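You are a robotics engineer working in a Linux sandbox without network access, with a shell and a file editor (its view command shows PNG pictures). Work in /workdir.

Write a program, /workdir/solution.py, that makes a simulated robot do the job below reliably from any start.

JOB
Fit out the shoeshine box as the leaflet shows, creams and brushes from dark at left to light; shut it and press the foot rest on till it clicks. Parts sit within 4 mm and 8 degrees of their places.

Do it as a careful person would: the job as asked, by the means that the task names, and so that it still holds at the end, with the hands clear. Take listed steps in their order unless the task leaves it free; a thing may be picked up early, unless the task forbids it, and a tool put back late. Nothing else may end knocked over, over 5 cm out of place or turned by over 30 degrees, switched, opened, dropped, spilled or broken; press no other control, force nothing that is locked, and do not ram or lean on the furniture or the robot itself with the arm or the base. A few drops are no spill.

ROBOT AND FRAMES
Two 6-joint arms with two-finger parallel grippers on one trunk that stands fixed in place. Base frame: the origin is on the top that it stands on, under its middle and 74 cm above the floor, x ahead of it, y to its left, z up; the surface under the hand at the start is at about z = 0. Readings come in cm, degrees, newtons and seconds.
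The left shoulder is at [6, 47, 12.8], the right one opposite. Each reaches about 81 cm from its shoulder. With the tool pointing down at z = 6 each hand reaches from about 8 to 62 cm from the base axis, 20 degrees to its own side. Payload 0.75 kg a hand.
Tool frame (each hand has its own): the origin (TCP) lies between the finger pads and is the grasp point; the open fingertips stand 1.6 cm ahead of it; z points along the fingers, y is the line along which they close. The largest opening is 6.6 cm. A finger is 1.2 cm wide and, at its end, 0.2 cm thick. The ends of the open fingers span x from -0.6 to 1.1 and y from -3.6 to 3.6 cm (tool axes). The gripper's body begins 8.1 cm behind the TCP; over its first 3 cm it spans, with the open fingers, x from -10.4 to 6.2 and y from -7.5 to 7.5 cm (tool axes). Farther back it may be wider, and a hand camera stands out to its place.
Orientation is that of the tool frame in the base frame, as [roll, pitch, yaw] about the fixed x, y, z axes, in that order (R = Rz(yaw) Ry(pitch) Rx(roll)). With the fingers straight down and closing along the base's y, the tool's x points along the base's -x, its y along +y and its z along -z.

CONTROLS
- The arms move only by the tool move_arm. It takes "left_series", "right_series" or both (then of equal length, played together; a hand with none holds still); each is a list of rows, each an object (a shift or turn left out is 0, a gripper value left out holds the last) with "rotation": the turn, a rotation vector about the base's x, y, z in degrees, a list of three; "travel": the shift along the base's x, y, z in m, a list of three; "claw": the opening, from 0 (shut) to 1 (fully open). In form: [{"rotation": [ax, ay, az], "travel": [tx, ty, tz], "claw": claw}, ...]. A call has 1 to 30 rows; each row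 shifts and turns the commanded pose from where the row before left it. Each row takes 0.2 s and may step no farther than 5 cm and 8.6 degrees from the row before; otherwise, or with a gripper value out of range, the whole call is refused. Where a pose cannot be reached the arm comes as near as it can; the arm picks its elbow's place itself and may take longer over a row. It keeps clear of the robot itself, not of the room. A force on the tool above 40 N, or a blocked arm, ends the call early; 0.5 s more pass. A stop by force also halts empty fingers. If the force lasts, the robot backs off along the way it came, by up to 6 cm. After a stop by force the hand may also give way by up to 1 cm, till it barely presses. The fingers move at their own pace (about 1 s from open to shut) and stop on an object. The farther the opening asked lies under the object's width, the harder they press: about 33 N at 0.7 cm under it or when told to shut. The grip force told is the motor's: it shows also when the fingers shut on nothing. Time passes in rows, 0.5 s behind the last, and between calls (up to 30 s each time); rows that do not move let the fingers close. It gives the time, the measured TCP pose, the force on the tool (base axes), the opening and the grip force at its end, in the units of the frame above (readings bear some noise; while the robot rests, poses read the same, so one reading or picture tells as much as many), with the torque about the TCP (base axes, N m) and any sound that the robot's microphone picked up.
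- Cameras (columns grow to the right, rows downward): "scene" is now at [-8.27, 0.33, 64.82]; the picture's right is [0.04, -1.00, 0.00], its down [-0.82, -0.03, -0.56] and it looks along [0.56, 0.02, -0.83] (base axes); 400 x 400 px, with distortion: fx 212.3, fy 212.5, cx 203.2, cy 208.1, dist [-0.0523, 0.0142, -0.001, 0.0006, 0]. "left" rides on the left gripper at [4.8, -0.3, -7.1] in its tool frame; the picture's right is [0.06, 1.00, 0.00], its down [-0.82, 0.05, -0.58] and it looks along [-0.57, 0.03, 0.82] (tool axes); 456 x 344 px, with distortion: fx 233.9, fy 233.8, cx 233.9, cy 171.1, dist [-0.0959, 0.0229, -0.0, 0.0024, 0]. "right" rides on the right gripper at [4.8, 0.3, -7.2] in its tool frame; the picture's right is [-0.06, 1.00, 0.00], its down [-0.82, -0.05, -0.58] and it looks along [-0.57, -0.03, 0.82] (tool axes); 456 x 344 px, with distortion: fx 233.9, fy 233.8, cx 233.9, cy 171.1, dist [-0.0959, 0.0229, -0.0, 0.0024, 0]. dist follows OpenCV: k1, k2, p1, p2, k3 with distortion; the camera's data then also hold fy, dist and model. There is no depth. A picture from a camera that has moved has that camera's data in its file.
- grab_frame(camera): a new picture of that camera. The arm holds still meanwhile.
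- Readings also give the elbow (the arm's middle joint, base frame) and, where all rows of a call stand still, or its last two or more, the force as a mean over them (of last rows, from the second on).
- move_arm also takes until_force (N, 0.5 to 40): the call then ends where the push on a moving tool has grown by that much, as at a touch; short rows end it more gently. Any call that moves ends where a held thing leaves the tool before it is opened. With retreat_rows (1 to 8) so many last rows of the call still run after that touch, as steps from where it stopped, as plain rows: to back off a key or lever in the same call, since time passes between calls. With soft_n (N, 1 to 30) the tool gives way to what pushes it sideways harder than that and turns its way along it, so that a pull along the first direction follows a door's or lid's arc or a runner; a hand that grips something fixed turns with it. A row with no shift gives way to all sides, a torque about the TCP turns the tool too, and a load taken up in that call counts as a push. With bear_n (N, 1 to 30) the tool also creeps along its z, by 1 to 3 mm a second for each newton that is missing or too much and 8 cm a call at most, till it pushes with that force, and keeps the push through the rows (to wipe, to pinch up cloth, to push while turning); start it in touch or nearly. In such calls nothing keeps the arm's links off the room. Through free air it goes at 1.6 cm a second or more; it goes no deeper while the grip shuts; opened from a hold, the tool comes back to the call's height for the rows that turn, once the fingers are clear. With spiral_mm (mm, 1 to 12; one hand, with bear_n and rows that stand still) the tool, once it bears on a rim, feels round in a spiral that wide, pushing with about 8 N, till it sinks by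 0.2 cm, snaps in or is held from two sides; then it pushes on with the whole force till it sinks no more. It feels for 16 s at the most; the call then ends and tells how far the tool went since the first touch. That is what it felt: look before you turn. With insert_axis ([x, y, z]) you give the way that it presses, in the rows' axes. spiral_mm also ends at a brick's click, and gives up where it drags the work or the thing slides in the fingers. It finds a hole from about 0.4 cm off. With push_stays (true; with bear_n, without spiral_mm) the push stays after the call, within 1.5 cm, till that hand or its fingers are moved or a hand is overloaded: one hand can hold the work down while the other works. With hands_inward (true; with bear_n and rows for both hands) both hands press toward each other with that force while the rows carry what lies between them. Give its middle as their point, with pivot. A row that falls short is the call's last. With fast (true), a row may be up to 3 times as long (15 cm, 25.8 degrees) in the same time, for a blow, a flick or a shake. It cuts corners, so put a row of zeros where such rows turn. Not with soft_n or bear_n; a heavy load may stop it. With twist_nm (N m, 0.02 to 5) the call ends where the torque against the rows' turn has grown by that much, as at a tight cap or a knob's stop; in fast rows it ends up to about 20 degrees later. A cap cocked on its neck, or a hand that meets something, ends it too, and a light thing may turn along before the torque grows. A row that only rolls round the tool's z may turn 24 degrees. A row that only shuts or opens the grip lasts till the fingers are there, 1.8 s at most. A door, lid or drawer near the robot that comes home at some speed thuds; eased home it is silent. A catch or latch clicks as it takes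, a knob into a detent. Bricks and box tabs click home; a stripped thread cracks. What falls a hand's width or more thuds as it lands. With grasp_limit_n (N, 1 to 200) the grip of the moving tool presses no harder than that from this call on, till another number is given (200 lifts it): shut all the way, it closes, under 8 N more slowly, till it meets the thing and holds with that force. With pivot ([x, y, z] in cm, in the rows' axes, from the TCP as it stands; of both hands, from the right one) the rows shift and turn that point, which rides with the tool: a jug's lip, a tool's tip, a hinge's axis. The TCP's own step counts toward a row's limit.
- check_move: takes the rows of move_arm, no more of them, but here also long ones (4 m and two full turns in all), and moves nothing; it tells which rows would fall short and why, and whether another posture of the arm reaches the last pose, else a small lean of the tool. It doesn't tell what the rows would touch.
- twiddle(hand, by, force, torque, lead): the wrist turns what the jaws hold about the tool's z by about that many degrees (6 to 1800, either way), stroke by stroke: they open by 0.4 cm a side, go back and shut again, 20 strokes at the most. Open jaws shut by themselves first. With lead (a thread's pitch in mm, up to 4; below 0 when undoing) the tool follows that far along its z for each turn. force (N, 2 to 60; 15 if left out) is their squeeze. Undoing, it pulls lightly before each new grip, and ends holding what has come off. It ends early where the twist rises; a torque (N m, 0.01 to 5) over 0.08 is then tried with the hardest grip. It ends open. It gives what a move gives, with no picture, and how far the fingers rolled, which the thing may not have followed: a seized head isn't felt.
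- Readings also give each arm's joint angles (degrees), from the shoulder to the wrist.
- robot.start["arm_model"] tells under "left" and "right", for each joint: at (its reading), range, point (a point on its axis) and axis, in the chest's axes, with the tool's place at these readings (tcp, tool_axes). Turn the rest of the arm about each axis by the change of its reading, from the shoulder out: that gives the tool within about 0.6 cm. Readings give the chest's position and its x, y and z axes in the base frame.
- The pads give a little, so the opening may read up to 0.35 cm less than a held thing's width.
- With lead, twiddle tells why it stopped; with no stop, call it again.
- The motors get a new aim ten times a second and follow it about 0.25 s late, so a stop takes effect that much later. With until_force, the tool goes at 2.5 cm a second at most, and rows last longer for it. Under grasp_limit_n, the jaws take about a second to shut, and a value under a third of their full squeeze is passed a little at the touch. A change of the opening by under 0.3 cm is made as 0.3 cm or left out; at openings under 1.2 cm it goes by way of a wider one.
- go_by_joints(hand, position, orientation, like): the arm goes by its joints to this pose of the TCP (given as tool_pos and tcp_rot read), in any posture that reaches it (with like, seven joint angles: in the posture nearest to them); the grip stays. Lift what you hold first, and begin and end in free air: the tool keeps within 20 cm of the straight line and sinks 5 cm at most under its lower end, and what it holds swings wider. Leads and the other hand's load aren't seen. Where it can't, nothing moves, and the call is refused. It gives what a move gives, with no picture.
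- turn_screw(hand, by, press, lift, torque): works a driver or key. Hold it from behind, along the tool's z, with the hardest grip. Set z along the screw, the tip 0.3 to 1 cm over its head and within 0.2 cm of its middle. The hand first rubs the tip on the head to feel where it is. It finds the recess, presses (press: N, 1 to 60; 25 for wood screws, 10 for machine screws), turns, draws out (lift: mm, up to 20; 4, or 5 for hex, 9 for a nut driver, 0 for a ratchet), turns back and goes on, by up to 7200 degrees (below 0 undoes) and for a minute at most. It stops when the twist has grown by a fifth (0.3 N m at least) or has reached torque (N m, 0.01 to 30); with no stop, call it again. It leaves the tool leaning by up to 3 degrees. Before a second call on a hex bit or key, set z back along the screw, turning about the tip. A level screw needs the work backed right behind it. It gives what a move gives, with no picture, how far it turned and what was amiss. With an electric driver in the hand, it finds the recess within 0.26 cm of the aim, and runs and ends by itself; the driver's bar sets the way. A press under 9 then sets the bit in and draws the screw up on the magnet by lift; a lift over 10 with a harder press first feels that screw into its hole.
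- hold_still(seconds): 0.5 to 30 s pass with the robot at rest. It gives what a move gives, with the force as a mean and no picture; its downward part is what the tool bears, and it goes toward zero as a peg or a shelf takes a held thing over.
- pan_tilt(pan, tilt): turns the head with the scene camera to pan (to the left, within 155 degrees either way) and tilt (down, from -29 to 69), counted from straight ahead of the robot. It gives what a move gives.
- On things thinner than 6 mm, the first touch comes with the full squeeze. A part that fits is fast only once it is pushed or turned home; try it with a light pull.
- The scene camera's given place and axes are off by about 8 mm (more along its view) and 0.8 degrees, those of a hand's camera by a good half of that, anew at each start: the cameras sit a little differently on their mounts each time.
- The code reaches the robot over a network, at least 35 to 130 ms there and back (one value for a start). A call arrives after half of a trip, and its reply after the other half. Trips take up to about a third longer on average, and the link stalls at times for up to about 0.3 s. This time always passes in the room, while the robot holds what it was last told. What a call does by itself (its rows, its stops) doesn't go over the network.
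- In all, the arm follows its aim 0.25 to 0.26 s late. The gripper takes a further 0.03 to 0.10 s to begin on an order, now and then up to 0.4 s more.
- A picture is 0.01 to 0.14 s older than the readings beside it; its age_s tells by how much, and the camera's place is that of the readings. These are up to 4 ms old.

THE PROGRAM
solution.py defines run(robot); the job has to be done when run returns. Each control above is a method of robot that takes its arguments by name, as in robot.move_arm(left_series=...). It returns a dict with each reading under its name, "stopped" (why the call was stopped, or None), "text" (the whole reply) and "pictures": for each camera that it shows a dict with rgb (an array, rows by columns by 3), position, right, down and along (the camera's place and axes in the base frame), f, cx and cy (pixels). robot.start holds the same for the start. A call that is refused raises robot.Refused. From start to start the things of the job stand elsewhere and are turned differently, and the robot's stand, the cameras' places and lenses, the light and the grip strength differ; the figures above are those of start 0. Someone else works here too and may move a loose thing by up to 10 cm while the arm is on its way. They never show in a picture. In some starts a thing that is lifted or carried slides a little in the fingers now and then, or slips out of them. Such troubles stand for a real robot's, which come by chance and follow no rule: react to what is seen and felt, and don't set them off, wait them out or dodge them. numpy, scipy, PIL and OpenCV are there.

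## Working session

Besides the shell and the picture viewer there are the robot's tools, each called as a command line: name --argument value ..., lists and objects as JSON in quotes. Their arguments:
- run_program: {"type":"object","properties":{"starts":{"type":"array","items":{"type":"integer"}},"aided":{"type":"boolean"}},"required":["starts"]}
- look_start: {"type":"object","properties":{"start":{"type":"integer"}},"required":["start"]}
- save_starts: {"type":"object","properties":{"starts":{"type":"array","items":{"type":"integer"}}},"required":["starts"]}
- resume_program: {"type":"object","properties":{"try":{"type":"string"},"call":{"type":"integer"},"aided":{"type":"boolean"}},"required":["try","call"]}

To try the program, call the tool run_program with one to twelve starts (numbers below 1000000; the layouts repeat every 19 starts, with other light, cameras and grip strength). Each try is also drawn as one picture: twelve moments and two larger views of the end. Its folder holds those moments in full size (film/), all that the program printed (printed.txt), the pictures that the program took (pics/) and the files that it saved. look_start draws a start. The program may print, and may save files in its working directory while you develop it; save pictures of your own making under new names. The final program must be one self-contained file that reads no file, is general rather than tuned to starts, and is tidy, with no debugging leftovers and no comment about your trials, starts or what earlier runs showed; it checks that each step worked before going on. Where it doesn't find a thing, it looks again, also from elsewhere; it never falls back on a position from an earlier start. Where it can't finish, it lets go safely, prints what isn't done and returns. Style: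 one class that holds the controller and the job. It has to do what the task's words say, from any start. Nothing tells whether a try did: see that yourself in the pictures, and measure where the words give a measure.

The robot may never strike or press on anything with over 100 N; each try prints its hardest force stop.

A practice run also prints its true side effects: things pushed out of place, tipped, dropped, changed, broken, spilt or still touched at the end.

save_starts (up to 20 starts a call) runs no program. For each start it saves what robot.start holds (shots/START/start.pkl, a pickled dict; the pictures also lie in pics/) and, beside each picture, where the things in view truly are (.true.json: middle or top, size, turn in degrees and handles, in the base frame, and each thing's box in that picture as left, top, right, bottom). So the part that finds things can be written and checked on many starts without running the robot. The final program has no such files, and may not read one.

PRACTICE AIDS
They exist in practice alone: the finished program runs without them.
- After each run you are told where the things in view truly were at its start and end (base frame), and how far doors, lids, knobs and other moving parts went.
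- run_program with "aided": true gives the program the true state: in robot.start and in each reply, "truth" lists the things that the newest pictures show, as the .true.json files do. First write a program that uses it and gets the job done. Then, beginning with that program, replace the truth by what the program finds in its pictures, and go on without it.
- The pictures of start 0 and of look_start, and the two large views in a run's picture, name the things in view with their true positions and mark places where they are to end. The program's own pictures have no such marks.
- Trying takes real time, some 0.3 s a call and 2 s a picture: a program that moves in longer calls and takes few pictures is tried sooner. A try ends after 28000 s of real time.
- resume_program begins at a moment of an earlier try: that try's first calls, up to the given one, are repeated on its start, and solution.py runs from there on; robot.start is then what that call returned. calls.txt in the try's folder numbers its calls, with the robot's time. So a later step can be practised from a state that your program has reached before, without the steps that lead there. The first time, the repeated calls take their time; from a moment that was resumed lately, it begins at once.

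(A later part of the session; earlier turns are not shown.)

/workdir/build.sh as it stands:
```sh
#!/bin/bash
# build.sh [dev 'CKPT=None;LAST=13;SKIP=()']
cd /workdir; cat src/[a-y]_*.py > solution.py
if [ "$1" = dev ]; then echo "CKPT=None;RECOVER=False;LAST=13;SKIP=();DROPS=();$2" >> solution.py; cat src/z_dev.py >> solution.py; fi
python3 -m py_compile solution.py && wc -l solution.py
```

```bash
cd /workdir && sed -n 1,280p src/h_skill.py
```

```text
    # -------------------------------------------------------------- planning

    def seat_of(self, step):
        _, support, place = STEPS[step]
        return self.place_of(self.thing(support)) @ place

    def rise_for(self, step):
        """How high over its seat a part is clear of the box."""
        kind, _, place = STEPS[step]
        return 9.6 - place[2, 3] if place[2, 3] < 1 else HANDLING[kind].gate + 2.2

    def lift_for(self, thing, T):
        """How far a part is lifted straight up from a pose: out of its stand, or out of the box."""
        box = self.thing("box")
        inside = (np.abs(apply(inv(self.place_of(box)) @ T, thing.body.centre)[0]) < box.body.half)[:2].all()
        return max(3.2, 10.5 - apply(T, thing.body.corners)[:, 2].min()) if inside else 3.2

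    def whim(self, shape_of):
        """Random extra costs, so that a step that went wrong is tried in another way."""
        return self.random.uniform(0, 0.4 * self.setbacks, np.shape(shape_of))

    def placing(self, arm, thing, step, grips, widths):
        return placing_cost(arm, thing.kind, self.seat_of(step), self.rise_for(step), grips, widths,
                            self.bodies(thing))

    def way_costs(self, thing, step, starts):
        """For each arm and grasp: the cost of starting with it and getting the part to its seat."""
        table, copies = grasps(thing.kind), len(HANDLING[thing.kind].turns)
        latest = [self.placing(arm, thing, step, table.poses, table.widths)[0] + table.costs for arm in self.arms]
        totals = starts + np.tile(latest, copies)
        for passes in range(1, 4):
            if totals.min() < starts.min() + passes * HANDOVER_COST + 0.5:
                break
            latest = [relay_cost(thing.kind, costs) for costs in latest[::-1]]
            totals = np.minimum(totals, starts + np.tile(latest, copies))
        return totals + self.whim(totals)

    def plan_pick(self, thing, step, T):
        """The arm and the grasp with which a part gets from a pose to its seat most easily."""
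        table, lift = all_grasps(thing.kind), self.lift_for(thing, T)
        costs, tools = zip(*(picking_cost(arm, T @ table.poses, table.widths, self.bodies(thing), lift)
                             for arm in self.arms))
        totals = self.way_costs(thing, step, np.array(costs))
        side, k = np.unravel_index(totals.argmin(), totals.shape)
        return SimpleNamespace(cost=totals.min(), thing=thing, arm=self.arms[side], grip=table.poses[k],
                               width=table.widths[k], tool=inv(T) @ tools[side][k], lift=lift)

    def plan_handover(self, thing, step):
        """Where the other hand takes over the held part, and with which grasp."""
        table, giver, grip = all_grasps(thing.kind), thing.parent, inv(thing.local)
        sharing = sharing_cost(grip, giver.width, table.poses, table.widths)
        costs = self.way_costs(thing, step, np.array([sharing + (np.inf if arm is giver else 0)
                                                      for arm in self.arms])).min(0)
        places = apply(self.place_of(self.thing("box")), np.array(spots((-6, 1), (-8, 0, 8), (17, 22))))
        best = SimpleNamespace(cost=np.inf)
        for k in varied(table.poses, costs, 20):
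            if costs[k] + 0.7 < best.cost:
                extra, part = meeting(giver, grip, giver.other, table.poses[k], places, self.bodies(thing))
                if costs[k] + extra < best.cost:
                    best = SimpleNamespace(cost=costs[k] + extra, part=part, thing=thing, arm=giver.other,
                                           grip=table.poses[k], tool=table.poses[k], width=table.widths[k])
        return best

    # ---------------------------------------------------------------- skills

    def take_hold(self, plan):
        """Bring the fingers around a part, shut them, and make sure that they hold it."""
        arm, thing = plan.arm, plan.thing

        def aim(back):
            return backed(self.place_of(thing) @ plan.tool, back)

        self.set_opening(arm, self.opening_for(aim(0), plan.width, self.obstacles(arm, thing)))
        self.travel(arm, solve(arm, aim(STANDOFF)))
        if not self.is_arm(thing.parent):
            self.look(self.head)
        for back in (STANDOFF / 2, 0):
            self.loosen(thing, lying(thing.body, self.place_of(thing), (0.1, 0.1, 0.03, 0.3, 0.3, 0.8)))
            self.look(arm.eye, thing)
            self.check_scene()
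            self.glide(arm, aim(back))
        flat = np.ptp(apply(self.place_of(thing), thing.body.corners)[:, 2]) < 1 and thing.parent is None
        for allowed in (1.8, 1.0, 0.7):
            error = (apply(aim(0), PINCH) - apply(arm.pose, PINCH))[0]
            if norm(error) > allowed:
                self.glide(arm, backed(arm.pose, STANDOFF / 2))
                raise RuntimeError(f"the fingers do not get around the {thing.kind}")
            if norm(error) > 0.15:
                self.nudge(arm, 0.8 * error)
        if flat:
            self.nudge(arm, -0.6 * Z)
        held = inv(arm.pose) @ self.place_of(thing)
        self.set_opening(arm, 0)
        if not max(plan.width - 0.5, 0.12) < arm.width < plan.width + 0.4:
            self.set_opening(arm, min(plan.width + 1, WIDEST))
            raise RuntimeError(f"the fingers missed the {thing.kind}")
        return held

    def attach(self, plan, held):
        """The pads have centred the part and turned it square to them."""
        arm, thing = plan.arm, plan.thing
        middle, closing = apply(held @ plan.grip, PINCH)[0], (held @ plan.grip)[:3, 1]
        square = motion(np.r_[0, 0, 0, np.degrees(np.cross(closing, Y))])
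        thing.local = shifted(square @ shifted(held, -middle), middle * (1, 0, 1))
        self.reset(thing, arm, thing.local, in_hand(thing, 0.12, 2, 0.7))
        arm.held, arm.grip_width, self.clicked = thing, arm.width, False

    def pick_up(self, step):
        """Take the handiest of the loose parts that a step can use."""
        kind = STEPS[step][0]
        plans = [self.plan_pick(t, step, self.place_of(t)) for t in self.things if t.kind == kind and t.step is None]
        plan = min(plans, key=lambda each: each.cost)
        self.reached_for = plan.thing
        if np.isinf(plan.cost):
            raise RuntimeError(f"no way to get the {kind} to its place")
        self.park(plan.arm.other)
        self.attach(plan, self.take_hold(plan))
        self.reached_for = None
        self.lift(plan.arm, plan.lift)
        self.look(plan.arm.eye, plan.thing)
        if plan.thing.quality == 0:
            self.lift(plan.arm, 5)
            self.watch(plan.thing, step, [self.place_of(plan.thing)])
        return plan.thing

    def carry(self, arm, target):
        """Bring the held part to a pose; it may slide in the fingers on the way."""
        self.travel(arm, solve(arm, target @ inv(arm.held.local)))
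        self.loosen(arm.held, in_hand(arm.held, 0.2, 2.5, 0.15))

    def hand_over(self, thing, step):
        """Pass a part to the other hand, unless it is seen to have slid in the fingers."""
        giver, planned, plan = thing.parent, thing.local, self.plan_handover(thing, step)
        if np.isinf(plan.cost):
            self.set_down(giver, step)
            raise RuntimeError(f"no way to hand over the {thing.kind}")
        self.park(plan.arm)
        self.carry(giver, plan.part)
        self.look(giver.eye, thing)
        if self.setbacks or not thing.quality:
            self.watch(thing, step, [plan.part])
        if has_slid(thing, planned):
            return
        self.attach(plan, self.take_hold(plan))
        giver.held = None
        self.set_opening(giver, max(giver.width + 1.3, 1.5))
        self.glide(giver, backed(giver.pose, STANDOFF))
        self.look(giver.eye, thing)
        self.park(giver)

    def set_down(self, arm, step=None):
        """Put the held part on a free patch of the board, from where it can be taken to its seat."""
        thing, count, board = arm.held, 4000, self.place_of(self.thing("board"))
        places = apply(board, self.random.uniform((-11, -37, 0.2), (11, 37, 1.5), (count, 3))) + BOARD_TOP * Z
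        parts = pose(turn(2, self.random.uniform(0, 360, count))) @ self.random.choice(rests_of(thing.kind), count)
        parts = shifted(parts, places)
        tools, obstacles = parts @ inv(thing.local), self.bodies(thing)
        costs = (strain(clearance(obstacles[2:], parts, outline(thing.body, 40), 4), 0.7, 4)
                 + reach_cost(arm, [tools, shifted(tools, 6 * Z)], arm.width + 1, obstacles, (0.1, 0.8))
                 + 3 * places[:, 2] - parts[:, 2, 2])
        choices = varied(tools, costs, 6, 12)
        if not len(choices):
            raise RuntimeError(f"no room to set down the {thing.kind}")
        best = min(choices, key=lambda k: costs[k] + (step is not None and min(self.plan_pick(thing, step, parts[k]).cost, 20)))
        self.park(arm.other)
        self.carry(arm, shifted(parts[best], 6 * Z))
        self.glide(arm, tools[best])
        arm.held = None
        self.forget(thing)
        self.set_opening(arm, min(arm.width + 1.3, WIDEST))
        self.lift(arm, 6)

    def watch_posts(self, arm, thing, parts):
        """Poses for the free hand, the best first, from which its camera tells most about a held part."""
        hands = [(body, T @ inv(thing.local)) for T in parts
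                 for body in (fingers_shape(round(arm.other.width + 1, 1)), link_shape(PALM))]
        obstacles = (self.obstacles(arm) + hands + [(thing.body, T) for T in parts]
                     + [(BESIDE_BOARD, self.place_of(self.thing("board")))])
        tools = viewpoints(arm.eye.local, apply(parts[0], thing.body.centre * 0.5)[0],
                           norm(thing.body.half) * 0.6 + np.array([13, 17, 22]), (25, 40, 55, 68))
        cost = reach_cost(arm, [tools.reshape(-1, 4, 4)], WIDEST, obstacles, (2.5, 4.5)).reshape(tools.shape[:2])
        cost += 0.002 * norm(solve(arm, tools) - arm.angles) + self.whim(cost)
        tools, cost = tools[np.arange(len(cost)), cost.argmin(1)], cost.min(1)
        scene, choices = self.bodies(thing) + hands[:2], varied(tools, cost, 30, 5)
        slopes = np.vstack([adjoint(at(*-corner))[:3] for corner in foot_corners(thing.body)])
        known = np.linalg.inv(in_hand(thing, 0.3, 3, 1.5))
        totals = np.full(len(cost), np.inf)
        for k in choices:
            W = inv(tools[k] @ arm.eye.local)
            others = [(body, W @ T) for body, T in scene] + [(fingers_shape(WIDEST), inv(arm.eye.local))]
            edges = trace(arm.lens, thing.body, W @ parts[0], others)
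            doubt = np.linalg.inv(known + (edges.jacobian.T * np.minimum(edges.length * 0.02, 0.2)) @ edges.jacobian)
            totals[k] = cost[k] + 15 * np.sqrt(np.trace(slopes @ doubt @ slopes.T) / 4)
        return tools[varied(tools, totals, 4, 12)]

    def watch(self, thing, step, parts):
        """Look at a held part from the side; the free hand stays where it can follow it to some poses."""
        arm = thing.parent
        self.set_opening(arm.other, WIDEST)
        for tool in self.watch_posts(arm.other, thing, parts):
            if self.route_to(arm.other, solve(arm.other, tool)) is not None:
                self.travel(arm.other, solve(arm.other, tool))
                self.look_with_both(arm, thing)
                if thing.quality:
                    return
        self.set_down(arm, step)
        raise RuntimeError(f"the {thing.kind} is not to be made out in the fingers")

    def look_with_both(self, arm, thing):
        """Look from the side and from the hand that has the part; the view from the side counts."""
        self.look(arm.other.eye, thing, keen=True)
        quality = thing.quality
        self.look(arm.eye, thing)
        thing.quality = thing.quality if quality is None else quality

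    def jostle(self, thing):
        """A held part has touched its seat: it may have turned in the fingers, bent the arm and shoved the box."""
        self.loosen(thing, in_hand(thing, 0.05, 2))
        self.loosen(thing.parent, np.diag(0.3 * DRIFT))
        self.loosen(self.thing("box"), spread((0.15, 0.15, 0, 0, 0, 0.6)))

    def heights(self, thing, step):
        """How high over its seat the corners of a part's foot are."""
        return apply(inv(self.seat_of(step)) @ self.place_of(thing), foot_corners(thing.body))[:, 2]

    def aim(self, thing, step, release, height):
        """The tool pose that holds a part at a height over its seat."""
        return self.seat_of(step) @ shifted(release, (height - release[2, 3]) * Z) @ inv(thing.local)

    def release_for(self, thing, step):
        """The pose, on its seat, in which the hand can let go of a part as it holds it, or None."""
        arm = thing.parent
        cost, release = self.placing(arm, thing, step, inv(thing.local)[None], np.array([arm.width + 0.1]))
        return release[0] if np.isfinite(cost[0]) else None

    def deliver(self, thing, step):
        """Get a held part onto its seat, by way of the other hand if need be."""
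        put_in = self.work_in if HANDLING[thing.kind].gate else self.lower
        for _ in range(7):
            release = self.release_for(thing, step)
            if release is None:
                self.hand_over(thing, step)
            elif self.line_up(thing, step, release) and put_in(thing, step, release):
                return self.let_go(thing, step, release)
        self.set_down(thing.parent, step)
        raise RuntimeError(f"no good hold on the {thing.kind}")

    def still_fits(self, thing, step, release, planned):
        """Whether the hand can go on with a part that may have slid in the fingers."""
        if not has_slid(thing, planned):
            return True
        arm = thing.parent
        stations = [self.aim(thing, step, release, height)[None] for height in (release[2, 3], self.rise_for(step))]
        return np.isfinite(reach_cost(arm, stations, arm.width + 0.3, self.bodies(thing), (-0.05, 0.6))[0])

    def line_up(self, thing, step, release):
        """Bring a part over its seat under both cameras; False if it has slid too far in the fingers."""
        arm, rules, rise, drop = thing.parent, HANDLING[thing.kind], self.rise_for(step), release[2, 3]
        inward = np.sign(inv(STEPS[step][2])[1, 3]) * Y
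        entry = min((shifted(release @ at(yaw=askew), shift * inward) for shift, askew in rules.entries),
                    key=lambda T: posture_cost(solve(arm, self.aim(thing, step, T, rise))))
        planned = thing.local
        self.park(arm.other)
        self.carry(arm, self.aim(thing, step, entry, rise) @ thing.local)
        self.watch(thing, step, [self.seat_of(step) @ shifted(release, (height - drop) * Z)
                                 for height in (max(rules.gate, drop) + 1, drop, rise)])
        self.check_scene()
        if not self.still_fits(thing, step, release, planned):
            return False
        if norm(twist(inv(self.place_of(thing)) @ self.seat_of(step) @ entry) / (0.4, 0.4, np.inf, 2, 2, 5)) > 1:
            self.glide(arm, self.aim(thing, step, entry, rise - 0.5))
        if np.any(rules.entries):
            self.glide(arm, self.aim(thing, step, entry, rules.gate + 1.4))
        return True

    def lower(self, thing, step, release):
        """Lower a part that has room around its seat; False if it has slid too far in the fingers."""
        arm, drop, planned = thing.parent, release[2, 3], thing.local
        for height in (4, 1.3):
```

```bash
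cd /workdir && sed -n 281,530p src/h_skill.py
```

```text
            self.glide(arm, self.aim(thing, step, release, drop + height))
            self.look_with_both(arm, thing)
            if not self.still_fits(thing, step, release, planned):
                return self.withdraw(thing, step)
        for _ in range(8):
            error = (self.aim(thing, step, release, drop) - arm.pose)[:3, 3]
            if error[2] > -0.2 and norm(error[:2]) < 0.1:
                break
            self.nudge(arm, error * (0.7, 0.7, 0.9 * (error[2] < -0.2)))
        return True

    def withdraw(self, thing, step):
        """Lift a held part clear of its seat again."""
        self.lift(thing.parent, max(self.rise_for(step) - self.heights(thing, step).min(), 1))
        self.loosen(thing, self.stray(thing))
        self.look_with_both(thing.parent, thing)
        return False

    def work_in(self, thing, step, release):
        """Get a part into its groove or hole, or False if it slides; further tries aim a little to the side."""
        planned = thing.local
        for attempt in range(4):
            aside = turn(2, self.random.uniform(0, 360)) @ X * 0.06 * attempt
            if self.feel_in(thing, step, shifted(release, aside)):
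                return True
            if self.tilt(thing, step, release) > 8 or not self.still_fits(thing, step, release, planned):
                return self.withdraw(thing, step)
        self.withdraw(thing, step)
        raise RuntimeError(f"the {thing.kind} does not go in")

    def tilt(self, thing, step, release):
        return angle_between(self.place_of(thing)[:3, 2], (self.seat_of(step) @ release)[:3, 2])

    def feel_in(self, thing, step, release):
        """Wiggle a part down under a light push; tells whether it went in."""
        arm, gate, drop = thing.parent, HANDLING[thing.kind].gate, release[2, 3]
        self.glide(arm, self.aim(thing, step, release, gate + 1.5))
        self.look_with_both(arm, thing)
        if self.tilt(thing, step, release) > 8:
            return False
        self.glide(arm, self.aim(thing, step, release, gate + 1.0))
        self.nudge(arm, (self.aim(thing, step, release, gate + 0.6) - arm.pose)[:3, 3] * 0.7)
        push, stalls, inside, heights = 0.0, 0, False, self.heights(thing, step)
        while stalls < (2 if inside else 5) and not (inside and heights.mean() < drop + 0.35):
            depth = min(PUSH, max(heights.mean() - drop, 0) + (0.2 if inside else 0.8))
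            twirl = min(stalls, 2) * (-1) ** stalls * np.degrees(0.06 / max(*thing.body.half[:2], 2))
            self.wiggle(arm, self.aim(thing, step, release, heights.mean() - depth + push), twirl)
            progress = heights.mean() - self.heights(thing, step).mean()
            push, stalls = max(depth - progress, 0), stalls + (progress < 0.3)
            if not inside and (self.heights(thing, step).max() < gate + 0.35 or progress < 0.3):
                self.jostle(thing)
                self.look_with_both(arm, thing)
                if self.tilt(thing, step, release) > 8 or not thing.quality and stalls > 2:
                    return False
            heights = self.heights(thing, step)
            wedged = stalls > 1 and heights.max() < gate - 0.35 and heights.min() < gate - 1.2
            inside |= bool(thing.quality) and (heights.max() < max(gate - 0.65, 0.25) or wedged)
        if push > heights.mean() - drop + 0.3:
            self.nudge(arm, (push - heights.mean() + drop) * Z)
        self.jostle(thing)
        return inside

    def unsettle(self, thing):
        """A part that has been let go may have shifted; only one in a groove or hole may stick."""
        sticks = bool(HANDLING[thing.kind].gate)
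        self.loosen(thing, spread((0.15, 0.15, 0.4, 1.5, 1.5, 1.5) if sticks else (0.2, 0.2, 0.03, 0.3, 0.3, 2)))

    def let_go(self, thing, step, release):
        """Open the fingers and lift them clear; the part is expected to sink onto its seat."""
        arm, (_, support, place) = thing.parent, STEPS[step]
        clear = self.aim(thing, step, release, self.rise_for(step))
        local = inv(self.seat_of(step)) @ self.place_of(thing)
        slack = at(*local[:2, 3], 0, np.degrees(np.arctan2(local[1, 0], local[0, 0])))
        seated = place if HANDLING[thing.kind].gate else place @ slack
        opening = self.opening_for(arm.pose, arm.width + 0.1, self.bodies(thing))
        arm.held, thing.step = None, step
        self.reset(thing, self.thing(support), seated, np.zeros((6, 6)))
        self.unsettle(thing)
        self.set_opening(arm, opening)
        self.lift(arm, (clear - arm.pose)[2, 3])
        self.look_with_both(arm, thing)

    def press(self, thing, spot, depth):
        """Push straight down on a spot of a thing with shut fingertips, till it clicks or by some depth."""
        leans = turn(2, np.arange(0, 360, 20))[:, None] @ turn(1, 180 - np.arange(0, 50, 7))
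        leans = (leans.reshape(-1, 1, 3, 3) @ turn(2, np.arange(0, 360, 30))).reshape(-1, 3, 3)
        tools = pose(leans, apply(self.place_of(thing), spot)[0]) @ at(*-TIP)
        costs = np.array([reach_cost(arm, [shifted(tools, h * Z) for h in (0.8, 4)], 1, self.bodies(thing), (0.1, 1))
                          + posture_cost(solve(arm, shifted(tools, -depth * Z))) for arm in self.arms])
        costs += 0.05 * angle_between(leans[:, :, 2], -Z) + self.whim(costs)
        if np.isinf(costs.min()):
            raise RuntimeError(f"no way to press on the {thing.kind}")
        side, k = np.unravel_index(costs.argmin(), costs.shape)
        arm, tool = self.arms[side], inv(self.place_of(thing)) @ tools[k]
        self.draw_back(arm)
        self.park(arm.other)
        self.set_opening(arm, 2)
        self.travel(arm, solve(arm, shifted(self.place_of(thing) @ tool, 4 * Z)))
        self.look(arm.eye, thing)
        self.set_opening(arm, 0)
        for height in (1.5, 0.5):
            self.glide(arm, shifted(self.place_of(thing) @ tool, height * Z))
        pushed = -0.5
        while pushed < depth and not self.clicked:
            self.nudge(arm, -0.5 * Z)
            pushed += 0.5
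        self.nudge(arm, (pushed + 4) * Z)
        self.loosen(thing, spread((0.05, 0.05, 0.4, 1.5, 1.5, 0.5)))
        self.loosen(self.thing("box"), spread((0.15, 0.15, 0, 0, 0, 0.6)))

    # --------------------------------------------------------------- the job

    def offset(self, thing, step):
        """The shift of a part's middle from its place on a seat, and its turn."""
        turns = HANDLING[thing.kind].turns
        T = inv(self.seat_of(step)) @ self.place_of(thing) @ turns
        T = T[np.argmax(T[:, 0, 0])]
        return apply(T, thing.body.centre)[0] - thing.body.centre, twist(T)[3:] * (1, 1, len(turns) < 3)

    def misplacement(self, thing):
        """How far a part is off its seat, as a share of what is allowed."""
        shift, turned = self.offset(thing, thing.step)
        return max(norm(shift * (1, 1, 0.8)) / (0.45 if HANDLING[thing.kind].gate else 0.3), norm(turned) / 7)

    def part_at(self, step):
        """The part that has been put on a step's seat or has fallen onto it, if any."""
        kind, support, _ = STEPS[step]
        for thing in [thing for thing in self.things if thing.kind == kind and thing.parent is None]:
            shift, turned = self.offset(thing, step)
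            if norm(shift[:2]) < 0.8 and shift[2] < max(HANDLING[kind].gate - 0.3, 0.3) and norm(turned) < 12:
                base, thing.step = self.thing(support), step
                self.reset(thing, base, inv(self.place_of(base)) @ thing.local, 0.1 * self.stray(thing))
        return next((thing for thing in self.things if thing.step == step), None)

    def sits_well(self, thing):
        """Whether a part is seen on its seat; if not at once, it is looked at from elsewhere."""
        sights = 0
        for attempt in range(3):
            sights += bool(thing.quality)
            if thing.quality and self.misplacement(thing) < 1:
                return True
            if attempt < 2:
                self.unsettle(thing)
                self.go_and_see(self.seat_of(thing.step)[:3, 3] + thing.body.centre, thing)
        if not sights:
            self.forget(thing)
            raise RuntimeError(f"the {thing.kind} is not on its seat")
        return self.misplacement(thing) < 1

    def see_home(self, thing):
        """Check a part that has been let go; press it down if it sticks, or if it has to click."""
        well = self.sits_well(thing)
        heights = self.heights(thing, thing.step)
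        if thing.kind == "foot rest" and heights.max() < 0.9:
            if not self.clicked:
                self.press(thing, np.array([0, 0, 2.1]), 5.5)
            if not self.clicked:
                raise RuntimeError("the foot rest has not clicked")
            well = True
        elif not well and heights.mean() > 0.3 and heights.max() < HANDLING[thing.kind].gate - 0.1:
            end = foot_corners(thing.body)[heights.argmax()] * (0, 0.5 * ("divider" in thing.kind), 0)
            self.press(thing, end + 2 * thing.body.centre * Z, heights.max() + 1.5)
            thing.quality = None
            well = self.sits_well(thing)
        if not well and self.setbacks < 2 * self.misplacement(thing) and (
                self.misplacement(thing) > 3 or np.isfinite(self.plan_pick(thing, thing.step, self.place_of(thing)).cost)):
            thing.step = None
            raise RuntimeError(f"the {thing.kind} does not sit right")

    def inspect(self, steps):
        """Look the parts of some steps over once more; a step whose part has shifted is taken up again."""
        parts, box = [thing for thing in self.things if thing.step in steps], self.place_of(self.thing("box"))
        for thing in parts:
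            self.unsettle(thing)
        for side in (-7, 7):
            self.go_and_see(apply(box, np.array([0, side, 4]))[0])
        self.done -= {thing.step for thing in parts if self.misplacement(thing) > 1.2}

    def do_step(self, step):
        thing = self.part_at(step)
        if thing is None:
            held = [arm.held for arm in self.arms if arm.held]
            thing = held[0] if held else self.pick_up(step)
            self.deliver(thing, step)
        self.see_home(thing)
        self.done.add(step)
        if self.inspections and self.done >= set(self.inspections[0]):
            self.inspect(self.inspections.pop(0))

    def recover(self):
        """Get the hands clear and find out where things are."""
        if len(self.things) == 1:
            self.raise_arms()
        for arm in sorted(self.arms, key=lambda each: each.held is not None):
            self.draw_back(arm)
        for arm in sorted(self.arms, key=lambda each: each.held is not None):
            self.park(arm)
        if not self.surveyed:
            return self.survey()
        for thing in self.things[1:]:
            self.loosen(thing, 0.1 * self.stray(thing))
        if self.reached_for:
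            self.forget(self.reached_for)
            self.reached_for = None
        self.look(self.head)
        self.take_stock()

    def work(self):
        in_order = False
        while len(self.done) < len(STEPS):
            try:
                if not in_order or self.in_doubt():
                    self.recover()
                in_order = False
                self.do_step(min(set(range(len(STEPS))) - self.done))
                in_order, self.setbacks = True, 0
            except self.troubles as trouble:
                print("Setback:", trouble)
                in_order, self.setbacks = False, self.setbacks + 1
                if self.setbacks > SETBACKS:
                    return

    def withdraw_hands(self):
        """Set down whatever is still held, and bring both hands clear."""
        for _ in range(3):
            try:
                for arm in self.arms:
                    self.draw_back(arm)
                for arm in self.arms:
                    if arm.held:
                        self.set_down(arm)
                        self.draw_back(arm)
                for arm in self.arms:
                    self.park(arm)
                return
            except self.troubles as trouble:
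                print("Setback:", trouble)

    def run(self):
        self.work()
        self.withdraw_hands()
        well = {thing.step for thing in self.things if thing.step in self.done and self.misplacement(thing) < 1.3}
        left = [kind for step, (kind, _, _) in enumerate(STEPS) if step not in well]
        print("Not in place: " + ", ".join(left) if left else "The shoeshine box is fitted out.")


def run(robot):
    ShoeshineJob(robot).run()
```

```bash
cd /workdir && ./build.sh dev 'DROPS=range(14)' && cat dev/dry.py && cd dev && time timeout 550 python3 dry.py 0 2>&1 | tail -30
```

```text
2392 solution.py
# dry.py STARTS... : planning only, with true poses and a perfect robot. env V=1 verbose
exec(open('/workdir/dev/lib.py').read())
V=os.environ.get('V'); JIT=float(os.environ.get('JIT',0))
class Fake:
    class Refused(Exception): pass
    def __init__(s,n):
        s.start=start(n); s.T={h:tool_reading(s.start,h) for h in HANDS}; s.w={h:6.61 for h in HANDS}; s.t=0; s.n=0; s.hold=0
    def out(s):
        s.t+=.5; s.n+=1; o=dict(stopped=None,text='')
        for h in HANDS: o.update({h+'_tcp_rot':Rotation.from_matrix(s.T[h][:3,:3]).as_euler('xyz',degrees=True),h+'_tool_pos':s.T[h][:3,3],h+'_gripper_width':s.w[h],h+'_joint angles':[1]*7})
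        return o
    def go_by_joints(s,hand,position,orientation,like):
        s.T[hand]=pose(Rotation.from_euler('xyz',orientation,degrees=True).as_matrix(),position); return s.out()
    def pan_tilt(s,**k): return s.out()
    def move_arm(s,**k):
        for h in HANDS:
            for r in k.get(h+'_series',[]):
                s.t+=.2; s.T[h]=pose(motion(np.r_[0,0,0,r.get('rotation',[0,0,0])])[:3,:3]@s.T[h][:3,:3],s.T[h][:3,3]+100*np.array(r.get('travel',[0,0,0])))
                if 'claw' in r: s.w[h]=r['claw']*6.61 or s.hold
        return s.out()
PLAY=PLAY*0+1e-6
def desc(T): return 'p%s z%s'%(T[:3,3].round(1),T[:3,2].round(2))
class Dry(ShoeshineJob):
    def look(s,eye,last=None,keen=False):
        s.pics+=1
        for t in s.things: t.quality=.7
    def survey(s):
        r=np.random.default_rng(s.n)
        for k,T in sorted(layout(s.n)[1:],key=lambda e:e[0]!='board'):
            T=T@at(*r.normal(size=2)*JIT,0,r.normal()*JIT*2)
            s.add_thing(k,SHAPES[k],T,np.zeros((6,6))).sure=True
            if k in STANDS: s.add_thing('stand',STANDS[k],T,np.zeros((6,6)))
        s.surveyed=True
    def take_stock(s):
        for t in s.nodes:
            if getattr(t,'lost',0): s.add_thing(t.kind,t.body,None,None); t.parent,t.local=None,t.was; t.sure=True
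        for t in s.things: t.sure=True
    def forget(s,t): t.was=s.place_of(t); t.was[2,3]=.9; super().forget(t)
    def take_hold(s,p):
        s.robot.hold=p.width; s.out+=p.arm.name[0].upper(); s.costs.append(p.cost)
        if V: print('  take',p.arm.name,'%.2f'%p.cost,desc(s.place_of(p.thing)@p.tool),solve(p.arm,s.place_of(p.thing)@p.tool).round())
        return super().take_hold(p)
    def feel_in(s,t,step,rel): s.glide(t.parent,s.aim(t,step,rel,HANDLING[t.kind].gate+1.5)); s.glide(t.parent,s.aim(t,step,rel,rel[2,3])); return True
    def let_go(s,t,step,rel):
        if V: print('  put',t.parent.name,twist(rel),desc(t.parent.pose),t.parent.angles.round())
        s.out+='(%.1f%s)'%(s.costs[0],'' if rel[2,3]<.35 else ' d%.1f'%rel[2,3]); super().let_go(t,step,rel); t.local=STEPS[step][2]
    def press(s,*a): s.robot.hold=0; s.pressing=True; super().press(*a); s.clicked=True; s.pressing=False
    def do_step(s,step):
        s.out+=' %d:'%step; s.costs=[]; s.now=step
        if V: print('STEP',step)
        super().do_step(step)
    def send(s,arm,commands):
        if s.surveyed and not s.pressing:
            u,f,t=links(arm,np.array(commands)); B=s.bodies(arm.held)
            r=arm_clearance(B,u,f).min(); p=clearance(B,t,PALM_BALLS,3).min()
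            if r<s.room[0]: s.room[:2]=r,s.now
            if p<s.room[2]: s.room[2:]=p,s.now
        super().send(arm,commands)
    def watch_posts(s,*a):
        r=super().watch_posts(*a)
        if len(r)<3: s.out+='!w%d'%len(r)
        return r
_p=print
for n in map(int,sys.argv[1:]):
    j=Dry(Fake(n)); j.n=n; j.out=''; j.pics=0; j.room=[9,0,9,0]; j.now=0; j.pressing=False; t0=time.time()
    def print(*a):
        if V: _p(*a)
        elif 'Setback' in a[0]: j.out+='['+str(a[1])[:22]+']'
        elif 'Not' in a[0]: j.out+=' FAIL'
    j.run(); _p(n,j.out,'| arm %.1f@%d palm %.1f@%d'%tuple(j.room),'t',round(j.robot.t),'pics',j.pics,'cpu',round(time.time()-t0),flush=True)
0  0:RL(5.2) 1:LRLR(7.9) 2:L(0.2) 3:LR(4.1 d1.5) 4:LRLR(8.7 d0.5) 5:L(0.7) 6:L(0.9 d0.5) 7:LR(4.6) 8:L(1.4 d0.7) 9:R(0.0) 10:L(2.1) 11:L(0.2) 12:L(0.2) 13:LR(3.9) | arm 2.7@2 palm 1.2@3 t 763 pics 177 cpu 45
real	0m46.734s
user	0m53.582s
sys	0m1.818s
```

```bash
cd /workdir && cp -r src dev/src_ctx9 && ./build.sh dev 'DROPS=range(14)'
```

```text
2392 solution.py
```

run_program --starts '[45,46,47]' --aided true

```text
start 45: the program ran to its end; ended at 2399 s after 1276 calls; force stops 0; side effects: none; picture: runs/020_start45/film.png
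truly, at the start (base frame, cm): long divider middle [63.0, -1.0, 2.9], turned 90.0 degrees; short divider middle [39.0, 21.0, 2.9], turned 90.0 degrees; short divider middle [39.0, 26.0, 2.9], turned 90.0 degrees; short divider middle [39.0, 31.0, 2.9], turned 90.0 degrees; black shoe cream middle [49.0, 30.5, 3.5], turned 90.0 degrees; brown shoe cream middle [49.0, 38.5, 3.5], turned 90.0 degrees; white shoe cream middle [49.0, 22.5, 3.5], turned 90.0 degrees; black shine brush middle [63.2, 37.5, 2.6], turned 90.0 degrees; cream shine brush middle [56.0, 37.5, 2.6], turned 90.0 degrees; round dauber middle [56.5, 21.0, 5.5], turned 90.0 degrees; round dauber middle [56.5, 27.0, 5.5], turned 90.0 degrees; shoe horn middle [39.0, 39.0, 6.2], turned 90.0 degrees; shoeshine lid middle [50.5, -29.8, 3.7], turned 180.0 degrees; foot rest middle [63.3, 23.1, 2.3], turned 90.0 degrees; shoeshine box middle [47.0, -0.2, 4.6], turned 90.0 degrees; shoeshine box leaflet middle [20.3, 9.5, 13.3], turned 87.0 degrees
truly, at the end (base frame, cm): round dauber middle [50.2, 14.3, 6.3], turned 101.0 degrees; round dauber middle [43.8, 14.3, 6.3], turned -46.0 degrees; shoe horn middle [46.9, -15.4, 7.0], turned 90.0 degrees; shoeshine lid middle [46.9, -0.7, 10.4], turned -90.0 degrees; foot rest middle [46.9, -0.5, 13.5], turned 90.0 degrees; yellow t-shirt middle [32.6, -56.4, 3.2], its own corners (two of the hem, then the upper outer ends) [[41.4, -55.6, 0.2], [34.1, -56.9, 0.1], [28.1, -46.6, 0.1], [38.5, -64.0, 0.1]], the middle of its top edge [23.9, -54.1, 0.2], 22% lying open
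Setback: the long divider has slipped out of the fingers
Setback: the right arm is held back
Setback: the short divider has slipped out of the fingers
Setback: the short divider has slipped out of the fingers
Setback: the short divider has slipped out of the fingers
Setback: the black cream has slipped out of the fingers
Setback: the brown cream has slipped out of the fingers
Setback: the brown cream does not sit right
Setback: the white cream has slipped out of the fingers
Setback: the white cream does not sit right
Setback: the white cream does not sit right
Setback: the black brush has slipped out of the fingers
Setback: the left arm is held back
Setback: the cream brush has slipped out of the fingers
Setback: the cream brush is not to be made out in the fingers
Setback: no free way for the left arm
Setback: the lid has slipped out of the fingers
Setback: the right arm is held back
Setback: the foot rest has slipped out of the fingers
Setback: the left arm is held back
Setback: the dauber has slipped out of the fingers
Setback: the left arm is held back
Setback: the dauber has slipped out of the fingers
Setback: the left arm is held back
Setback: the shoe horn has slipped out of the fingers
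The shoeshine box is fitted out.

start 46: the program ran to its end; ended at 3682 s after 1367 calls; force stops 0; side effects: none; picture: runs/020_start46/film.png
truly, at the start (base frame, cm): long divider middle [63.0, -1.0, 2.9], turned 90.0 degrees; short divider middle [39.0, 21.0, 2.9], turned 90.0 degrees; short divider middle [39.0, 26.0, 2.9], turned 90.0 degrees; short divider middle [39.0, 31.0, 2.9], turned 90.0 degrees; black shoe cream middle [49.0, 30.5, 3.5], turned 90.0 degrees; brown shoe cream middle [49.0, 38.5, 3.5], turned 90.0 degrees; white shoe cream middle [49.0, 22.5, 3.5], turned 90.0 degrees; black shine brush middle [63.2, 37.5, 2.6], turned 90.0 degrees; cream shine brush middle [56.0, 37.5, 2.6], turned 90.0 degrees; round dauber middle [56.5, 21.0, 5.5], turned 90.0 degrees; round dauber middle [56.5, 27.0, 5.5], turned 90.0 degrees; shoe horn middle [39.0, 39.0, 6.2], turned 90.0 degrees; shoeshine lid middle [50.5, -29.8, 3.7], turned 180.0 degrees; foot rest middle [63.3, 23.1, 2.3], turned 90.0 degrees; shoeshine box leaflet middle [20.9, 13.5, 13.3], turned 92.0 degrees; shoeshine box middle [47.0, -0.2, 4.6], turned 90.0 degrees
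truly, at the end (base frame, cm): long divider middle [47.0, -0.5, 3.7], turned 90.0 degrees; short divider middle [43.1, -4.5, 3.7], turned 90.0 degrees; short divider middle [42.1, 18.1, 2.2], turned 108.0 degrees; short divider middle [43.0, 3.5, 3.7], turned 90.0 degrees; black shoe cream middle [43.2, -8.7, 4.3], turned 57.0 degrees; brown shoe cream middle [43.1, -0.5, 4.3], turned 41.0 degrees; white shoe cream middle [43.1, 7.5, 4.3], turned 137.0 degrees; black shine brush middle [50.9, -6.5, 3.4], turned 90.0 degrees; cream shine brush middle [50.8, 5.5, 3.4], turned 91.0 degrees; round dauber middle [50.0, 14.5, 6.3], turned -123.0 degrees; round dauber middle [43.7, 14.4, 6.3], turned 84.0 degrees; shoe horn middle [47.1, -15.5, 7.0], turned -90.0 degrees; shoeshine lid middle [51.2, -27.6, 5.6], turned 156.0 degrees; foot rest middle [63.3, 23.1, 2.3], turned 90.0 degrees; yellow t-shirt middle [32.6, -56.4, 3.2], its own corners (two of the hem, then the upper outer ends) [[41.4, -55.6, 0.2], [34.1, -56.9, 0.1], [28.1, -46.6, 0.1], [38.5, -64.0, 0.1]], the middle of its top edge [23.9, -54.1, 0.2], 22% lying open
Setback: the right arm was stopped: forced drop
Setback: the right arm is held back
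Setback: the short divider has slipped out of the fingers
Setback: the short divider has slipped out of the fingers
Setback: the fingers missed the short divider
Setback: the fingers missed the short divider
Setback: the fingers missed the short divider
Setback: the fingers missed the short divider
Setback: the fingers do not get around the short divider
Setback: the black cream has slipped out of the fingers
Setback: the brown cream has slipped out of the fingers
Setback: the white cream has slipped out of the fingers
Setback: the left arm is held back
Setback: the black brush has slipped out of the fingers
Setback: the left arm is held back
Setback: the cream brush has slipped out of the fingers
Setback: the left arm is held back
Setback: the lid has slipped out of the fingers
Setback: the right arm is held back
Setback: no way to get the lid to its place
Setback: not found: lid
Setback: not found: lid
Setback: the dauber has slipped out of the fingers
Setback: the left arm is held back
Setback: the dauber has slipped out of the fingers
Setback: the left arm is held back
Setback: the shoe horn has slipped out of the fingers
Setback: the left arm is held back
Not in place: short divider, lid, foot rest

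start 47: the program ran to its end; ended at 2314 s after 1181 calls; force stops 0; side effects: none; picture: runs/020_start47/film.png
truly, at the start (base frame, cm): long divider middle [63.0, -1.0, 2.9], turned 90.0 degrees; short divider middle [39.0, 21.0, 2.9], turned 90.0 degrees; short divider middle [39.0, 26.0, 2.9], turned 90.0 degrees; short divider middle [39.0, 31.0, 2.9], turned 90.0 degrees; black shoe cream middle [49.0, 30.5, 3.5], turned 90.0 degrees; brown shoe cream middle [49.0, 38.5, 3.5], turned 90.0 degrees; white shoe cream middle [49.0, 22.5, 3.5], turned 90.0 degrees; black shine brush middle [63.2, 37.5, 2.6], turned 90.0 degrees; cream shine brush middle [56.0, 37.5, 2.6], turned 90.0 degrees; round dauber middle [56.5, 21.0, 5.5], turned 90.0 degrees; round dauber middle [56.5, 27.0, 5.5], turned 90.0 degrees; shoe horn middle [39.0, 39.0, 6.2], turned 90.0 degrees; shoeshine lid middle [50.5, -29.8, 3.7], turned 180.0 degrees; foot rest middle [63.3, 23.1, 2.3], turned 90.0 degrees; shoeshine box leaflet middle [16.7, 3.8, 13.3], turned 87.0 degrees; shoeshine box middle [47.0, -0.2, 4.6], turned 90.0 degrees
truly, at the end (base frame, cm): round dauber middle [50.2, 14.3, 6.3], turned -168.0 degrees; round dauber middle [43.8, 14.3, 6.3], turned 41.0 degrees; shoe horn middle [46.9, -15.3, 7.0], turned -90.0 degrees; shoeshine lid middle [47.0, -0.6, 10.4], turned -90.0 degrees; foot rest middle [47.0, -0.4, 13.5], turned 90.0 degrees; yellow t-shirt middle [32.6, -56.4, 3.2], its own corners (two of the hem, then the upper outer ends) [[41.4, -55.6, 0.2], [34.1, -56.9, 0.1], [28.1, -46.6, 0.1], [38.5, -64.0, 0.1]], the middle of its top edge [23.9, -54.1, 0.2], 22% lying open
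Setback: the long divider has slipped out of the fingers
Setback: the right arm is held back
Setback: no way to get the long divider to its place
Setback: no way to get the long divider to its place
Setback: no way to get the long divider to its place
Setback: the short divider has slipped out of the fingers
Setback: the short divider has slipped out of the fingers
Setback: the left arm is held back
Setback: the short divider has slipped out of the fingers
Setback: the black cream has slipped out of the fingers
Setback: the brown cream has slipped out of the fingers
Setback: the left arm is held back
Setback: the white cream has slipped out of the fingers
Setback: the black brush has slipped out of the fingers
Setback: the left arm is held back
Setback: not where it was: cream brush
Setback: the cream brush has slipped out of the fingers
Setback: the left arm is held back
Setback: the lid has slipped out of the fingers
Setback: the right arm is held back
Setback: the foot rest has slipped out of the fingers
Setback: the left arm is held back
Setback: the dauber has slipped out of the fingers
Setback: the dauber has slipped out of the fingers
Setback: the shoe horn has slipped out of the fingers
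Setback: the left arm is held back
Not in place: long divider, short divider
```

```bash
cd /workdir
cat dev/sum.py; for s in 45 46 47; do echo == $s; grep -E "^STEP|adopt.*together|##|forget|SKIP|END" runs/020_start$s/dev.txt | cut -c1-230; done | head -150
```

```text
import sys,re
# sum.py RUN START [from call] [to call]: events only
lo,hi=(list(map(int,sys.argv[3:]))+[0,10**6][len(sys.argv)-3:])[:2]; n=0
for l in open(f'/workdir/runs/{sys.argv[1]}_start{sys.argv[2]}/dev.txt'):
    m=re.match(r'\s*(look|glide|nudge|wiggle|holds|adopt|forget|RECOVER|anchor|press|!!) (\d+)',l) or re.search(r'(call) (\d+)',l)
    if m: n=int(m[2])
    if not lo<=n<=hi or hi==10**6 and l.split()[0] in('look','glide','nudge','wiggle','found','anchor','press') : continue
    l=re.sub(r'\s+',' ',l).replace('[ ','[').replace(' ]',']').replace(', ',' ').replace("'",'')
    l=re.sub(r'(?<![0-9])0\.(?=[0-9])','.',l); print(l[:int(135 if '!!' not in l else 330)])
== 45
STEP 0 long divider call 30 clock 71.8 cpu 15
 forget 43 long divider [41.6  9.2 15.2  4.3 -9.4  6.1]
## Setback: the long divider has slipped out of the fingers
## Setback: the right arm is held back
 adopt 66 right long divider [  54.3    5.4    8.5  -33.6 -107.8  -63.2] together sc215 c[53.4  7.2  8.1] tilt 104 TRUE [([53.5, 7.0, 8.0], 106)]
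STEP 0 long divider call 66 clock 160.6 cpu 35
STEP 1 short divider call 119 clock 260.1 cpu 41
 forget 132 short divider [ 39.6  24.8   7.9   0.6  -3.9 -94.2]
## Setback: the short divider has slipped out of the fingers
 adopt 143 left short divider [39.2 25.9  0.9 -0.   0.  90. ] together sc135 c[39.2 25.9  2.9] tilt 0 TRUE [([39.0, 21.0, 2.9], 0), ([39.3, 26.0, 2.9], 0)]
STEP 1 short divider call 143 clock 307.9 cpu 54
STEP 2 short divider call 233 clock 456.6 cpu 64
 forget 248 short divider [40.5 19.   9.1 -6.   0.3 90.8]
## Setback: the short divider has slipped out of the fingers
 adopt 262 left short divider [ 39.   21.    0.9   0.    0.  -89.6] together sc108 c[39.  21.   2.9] tilt 0 TRUE [([39.1, 21.0, 2.9], 0)]
STEP 2 short divider call 262 clock 514.6 cpu 72
STEP 3 short divider call 301 clock 589.1 cpu 77
 forget 313 short divider [ 40.4  27.9  11.4 -12.3  -5.6  99.3]
## Setback: the short divider has slipped out of the fingers
 adopt 324 left short divider [ 39.7  34.8   1.3  49.6  53.7 -76. ] together sc137 c[39.8 33.   2.1] tilt 67 TRUE [([40.0, 33.0, 2.0], 113)]
STEP 3 short divider call 324 clock 627.5 cpu 85
STEP 4 black cream call 377 clock 710.1 cpu 91
 forget 389 black cream [  49.7   18.9   13.8   -3.5  -25.5 -118.6]
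## Setback: the black cream has slipped out of the fingers
 adopt 401 left black cream [ 50.   28.5   0.9  -0.    0.  119.8] together sc250 c[50.  28.5  3.5] tilt 0 TRUE [([50.1, 28.5, 3.5], 0)]
STEP 4 black cream call 401 clock 770.4 cpu 109
STEP 5 brown cream call 482 clock 910.8 cpu 119
 forget 494 brown cream [  49.4   37.4   12.1    4.3   -9.7 -125.2]
## Setback: the brown cream has slipped out of the fingers
 adopt 506 left brown cream [ 49.3  38.    0.9  -0.    0.  -43.7] together sc200 c[49.3 38.   3.5] tilt 0 TRUE [([49.4, 38.0, 3.5], 0)]
STEP 5 brown cream call 506 clock 963.8 cpu 129
## Setback: the brown cream does not sit right
STEP 5 brown cream call 549 clock 1043.0 cpu 135
STEP 6 white cream call 581 clock 1081.0 cpu 139
 forget 593 white cream [ 42.9   7.2  10.9  -0.6   0.7 134.3]
## Setback: the white cream has slipped out of the fingers
 adopt 607 right white cream [ 43.2   6.9   1.7  -0.   -0.  167.2] together sc210 c[43.2  6.9  4.3] tilt 0 TRUE [([43.3, 7.0, 4.3], 0)]
STEP 6 white cream call 607 clock 1137.0 cpu 151
## Setback: the white cream does not sit right
STEP 6 white cream call 614 clock 1162.5 cpu 154
## Setback: the white cream does not sit right
STEP 6 white cream call 655 clock 1229.3 cpu 162
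STEP 7 black brush call 689 clock 1275.2 cpu 167
 forget 701 black brush [63.1 37.3  4.6 -0.1 -0.5  3.6]
## Setback: the black brush has slipped out of the fingers
## Setback: the left arm is held back
 adopt 716 left black brush [  63.1   37.4    0.9    0.1    0.1 -177.6] together sc287 c[63.1 37.4  2.6] tilt 0 TRUE [([63.2, 37.4, 2.6], 0)]
STEP 7 black brush call 716 clock 1332.0 cpu 178
STEP 8 cream brush call 762 clock 1417.1 cpu 185
 forget 775 cream brush [ 56.1  17.3  15.7  -2.7 -10.5  -0.9]
## Setback: the cream brush has slipped out of the fingers
 adopt 788 left cream brush [  65.9   31.4    4.3  117.5 -136.3    0. ] together sc90 c[65.9 31.4  2.6] tilt 180 TRUE [([65.9, 31.4, 2.6], 180)]
STEP 8 cream brush call 788 clock 1473.0 cpu 200
 forget 803 cream brush [ 54.2  40.6   5.  162.8 -76.6   0.1]
## Setback: the cream brush is not to be made out in the fingers
 adopt 814 left cream brush [  54.2   40.5    4.3  -77.9 -162.2    0.1] together sc161 c[54.2 40.5  2.6] tilt 180 TRUE [([54.2, 40.6, 2.6], 180)]
STEP 8 cream brush call 814 clock 1539.6 cpu 219
## Setback: no free way for the left arm
STEP 8 cream brush call 895 clock 1691.9 cpu 233
STEP 9 lid call 923 clock 1734.8 cpu 236
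 forget 935 lid [ 50.4 -30.2   4.2   0.2   0.1  89.3]
## Setback: the lid has slipped out of the fingers
## Setback: the right arm is held back
 adopt 951 right lid [ 50.1 -30.3   0.9  -0.1  -0.1 -90.7] together sc611 c[ 50.1 -30.3   3.7] tilt 0 TRUE [([50.2, -30.1, 3.7], 0)]
STEP 9 lid call 951 clock 1796.6 cpu 249
STEP 10 foot rest call 981 clock 1856.3 cpu 251
 forget 995 foot rest [63.1 23.2  3.8  0.1 -0.5 -0.7]
## Setback: the foot rest has slipped out of the fingers
## Setback: the left arm is held back
 adopt 1012 left foot rest [63.1 23.2  0.9 -0.   0.  -1.2] together sc271 c[63.1 23.3  2.2] tilt 0 TRUE [([63.1, 23.3, 2.3], 0)]
STEP 10 foot rest call 1012 clock 1926.3 cpu 265
STEP 11 dauber call 1067 clock 2009.9 cpu 269
 forget 1079 dauber [  56.2   21.1    3.9   -0.4    0.4 -157.6]
## Setback: the dauber has slipped out of the fingers
## Setback: the left arm is held back
 adopt 1095 left dauber [ 56.4  21.    0.9   0.   -0.  -67. ] together sc92 c[56.4 21.   5.5] tilt 0 TRUE [([56.5, 21.0, 5.5], 0)]
STEP 11 dauber call 1095 clock 2072.5 cpu 278
STEP 12 dauber call 1129 clock 2131.3 cpu 282
 forget 1144 dauber [ 56.3  21.2   4.    0.4   0.6 -66. ]
## Setback: the dauber has slipped out of the fingers
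## Setback: the left arm is held back
 adopt 1159 left dauber [ 56.8  21.3   0.9  -0.1  -0.  -47.7] together sc80 c[56.8 21.3  5.5] tilt 0 TRUE [([56.8, 21.2, 5.5], 5)]
STEP 12 dauber call 1159 clock 2182.0 cpu 289
STEP 13 shoe horn call 1190 clock 2228.1 cpu 292
 forget 1203 shoe horn [  41.6   35.2   11.2   24.3   -1.4 -167.5]
## Setback: the shoe horn has slipped out of the fingers
 adopt 1215 left shoe horn [ 40.2  38.5   3.3 102.6  -3.9  -4.8] together sc105 c[39.7 33.4  2.2] tilt 103 TRUE [([39.8, 33.5, 2.3], 103)]
STEP 13 shoe horn call 1215 clock 2280.2 cpu 300
## The shoeshine box is fitted out.
END 1276 2399.2 305
== 46
STEP 0 long divider call 33 clock 85.1 cpu 16
## Setback: the right arm was stopped: forced drop
STEP 0 long divider call 49 clock 112.3 cpu 18
## Setback: the right arm is held back
STEP 0 long divider call 53 clock 121.9 cpu 19
STEP 1 short divider call 105 clock 206.8 cpu 27
 forget 117 short divider [41.4 14.2 12.8  4.5 -6.9 32.8]
## Setback: the short divider has slipped out of the fingers
 adopt 129 left short divider [  42.7   16.7    3.8 -127.1   74.2   53.6] together sc129 c[42.  17.9  2.4] tilt 134 TRUE [([39.0, 21.0, 2.9], 3), ([42.1, 18.1, 2.4], 45)]
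STEP 1 short divider call 129 clock 265.2 cpu 40
STEP 2 short divider call 222 clock 445.4 cpu 50
 forget 236 short divider [38.9 30.8  4.3 -0.3 -0.1 90.6]
## Setback: the short divider has slipped out of the fingers
 adopt 247 left short divider [ 38.9  30.8   0.9   0.   -0.  -88.9] together sc96 c[38.9 30.8  2.9] tilt 0 TRUE [([39.0, 31.0, 2.9], 0)]
STEP 2 short divider call 247 clock 501.2 cpu 63
STEP 3 short divider call 282 clock 560.5 cpu 68
## Setback: the fingers missed the short divider
 forget 294 short divider [  42.7   16.7    3.9 -127.8   73.7   52.8]
 adopt 303 left short divider [  42.8   16.6    3.6  -70.8 -113.2  -33.5] together sc129 c[42.1 18.   2.4] tilt 130 TRUE [([42.1, 18.1, 2.3], 50)]
STEP 3 short divider call 303 clock 608.1 cpu 76
## Setback: the fingers missed the short divider
 forget 314 short divider [  42.7   16.6    3.7  -69.7 -114.3  -34. ]
 adopt 325 left short divider [  42.7   16.5    3.5 -117.4   76.1   57.4] together sc139 c[42.1 18.   2.3] tilt 127 TRUE [([42.2, 18.2, 2.3], 53)]
STEP 3 short divider call 325 clock 664.3 cpu 84
## Setback: the fingers missed the short divider
 forget 336 short divider [  42.8   16.6    3.5 -117.3   76.2   58. ]
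 adopt 346 right short divider [  42.7   16.5    3.4 -112.6   77.9   59.3] together sc118 c[42.2 18.   2.3] tilt 124 TRUE [([42.2, 18.1, 2.2], 55)]
STEP 3 short divider call 346 clock 712.3 cpu 92
## Setback: the fingers missed the short divider
 forget 360 short divider [  42.8   16.5    3.4 -112.7   77.9   59.6]
 adopt 368 left short divider [  42.8   16.5    3.4 -111.7   75.2   61.2] together sc145 c[42.1 18.1  2.4] tilt 122 TRUE [([42.2, 18.1, 2.2], 55)]
STEP 3 short divider call 368 clock 758.5 cpu 101
## Setback: the fingers do not get around the short divider
SKIP 3 short divider []
 forget 380 short divider [  42.7   16.4    3.4 -112.7   74.9   60.4]
 adopt 389 left short divider [ 41.6  19.5   1.1  32.9  47.4 -62.7] together sc142 c[42.2 18.   2.3] tilt 55 TRUE [([42.2, 18.1, 2.2], 55)]
STEP 4 black cream call 389 clock 808.7 cpu 109
 forget 401 black cream [ 49.8  30.   12.6 -13.3   1.3 134.1]
## Setback: the black cream has slipped out of the fingers
 adopt 414 left black cream [  49.6   30.2    0.9    0.     0.1 -147.7] together sc199 c[49.6 30.1  3.5] tilt 0 TRUE [([49.6, 30.2, 3.5], 0)]
STEP 4 black cream call 414 clock 871.1 cpu 126
STEP 5 brown cream call 490 clock 999.2 cpu 135
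 forget 504 brown cream [ 51.2  19.5  13.9  -8.   -7.  105.1]
## Setback: the brown cream has slipped out of the fingers
 adopt 515 left brown cream [51.9 30.5  0.9  0.   0.   7.4] together sc157 c[51.9 30.5  3.5] tilt 0 TRUE [([51.9, 30.6, 3.5], 0)]
STEP 5 brown cream call 515 clock 1049.5 cpu 144
STEP 6 white cream call 543 clock 1091.6 cpu 148
 forget 557 white cream [49.5 21.6  8.7 -3.5 -8.3 34.7]
## Setback: the white cream has slipped out of the fingers
## Setback: the left arm is held back
 adopt 572 left white cream [ 49.5  22.2   0.9  -0.   -0.  129.1] together sc186 c[49.5 22.2  3.5] tilt 0 TRUE [([49.5, 22.3, 3.5], 0)]
STEP 6 white cream call 572 clock 1147.1 cpu 159
STEP 7 black brush call 600 clock 1190.4 cpu 163
 forget 612 black brush [ 62.6  34.1  14.8 -13.   -5.5 178.1]
## Setback: the black brush has slipped out of the fingers
## Setback: the left arm is held back
 adopt 628 left black brush [ 63.8  37.4   0.9  -0.   -0.  179.2] together sc212 c[63.8 37.4  2.6] tilt 0 TRUE [([63.8, 37.3, 2.6], 0)]
STEP 7 black brush call 628 clock 1252.1 cpu 175
```

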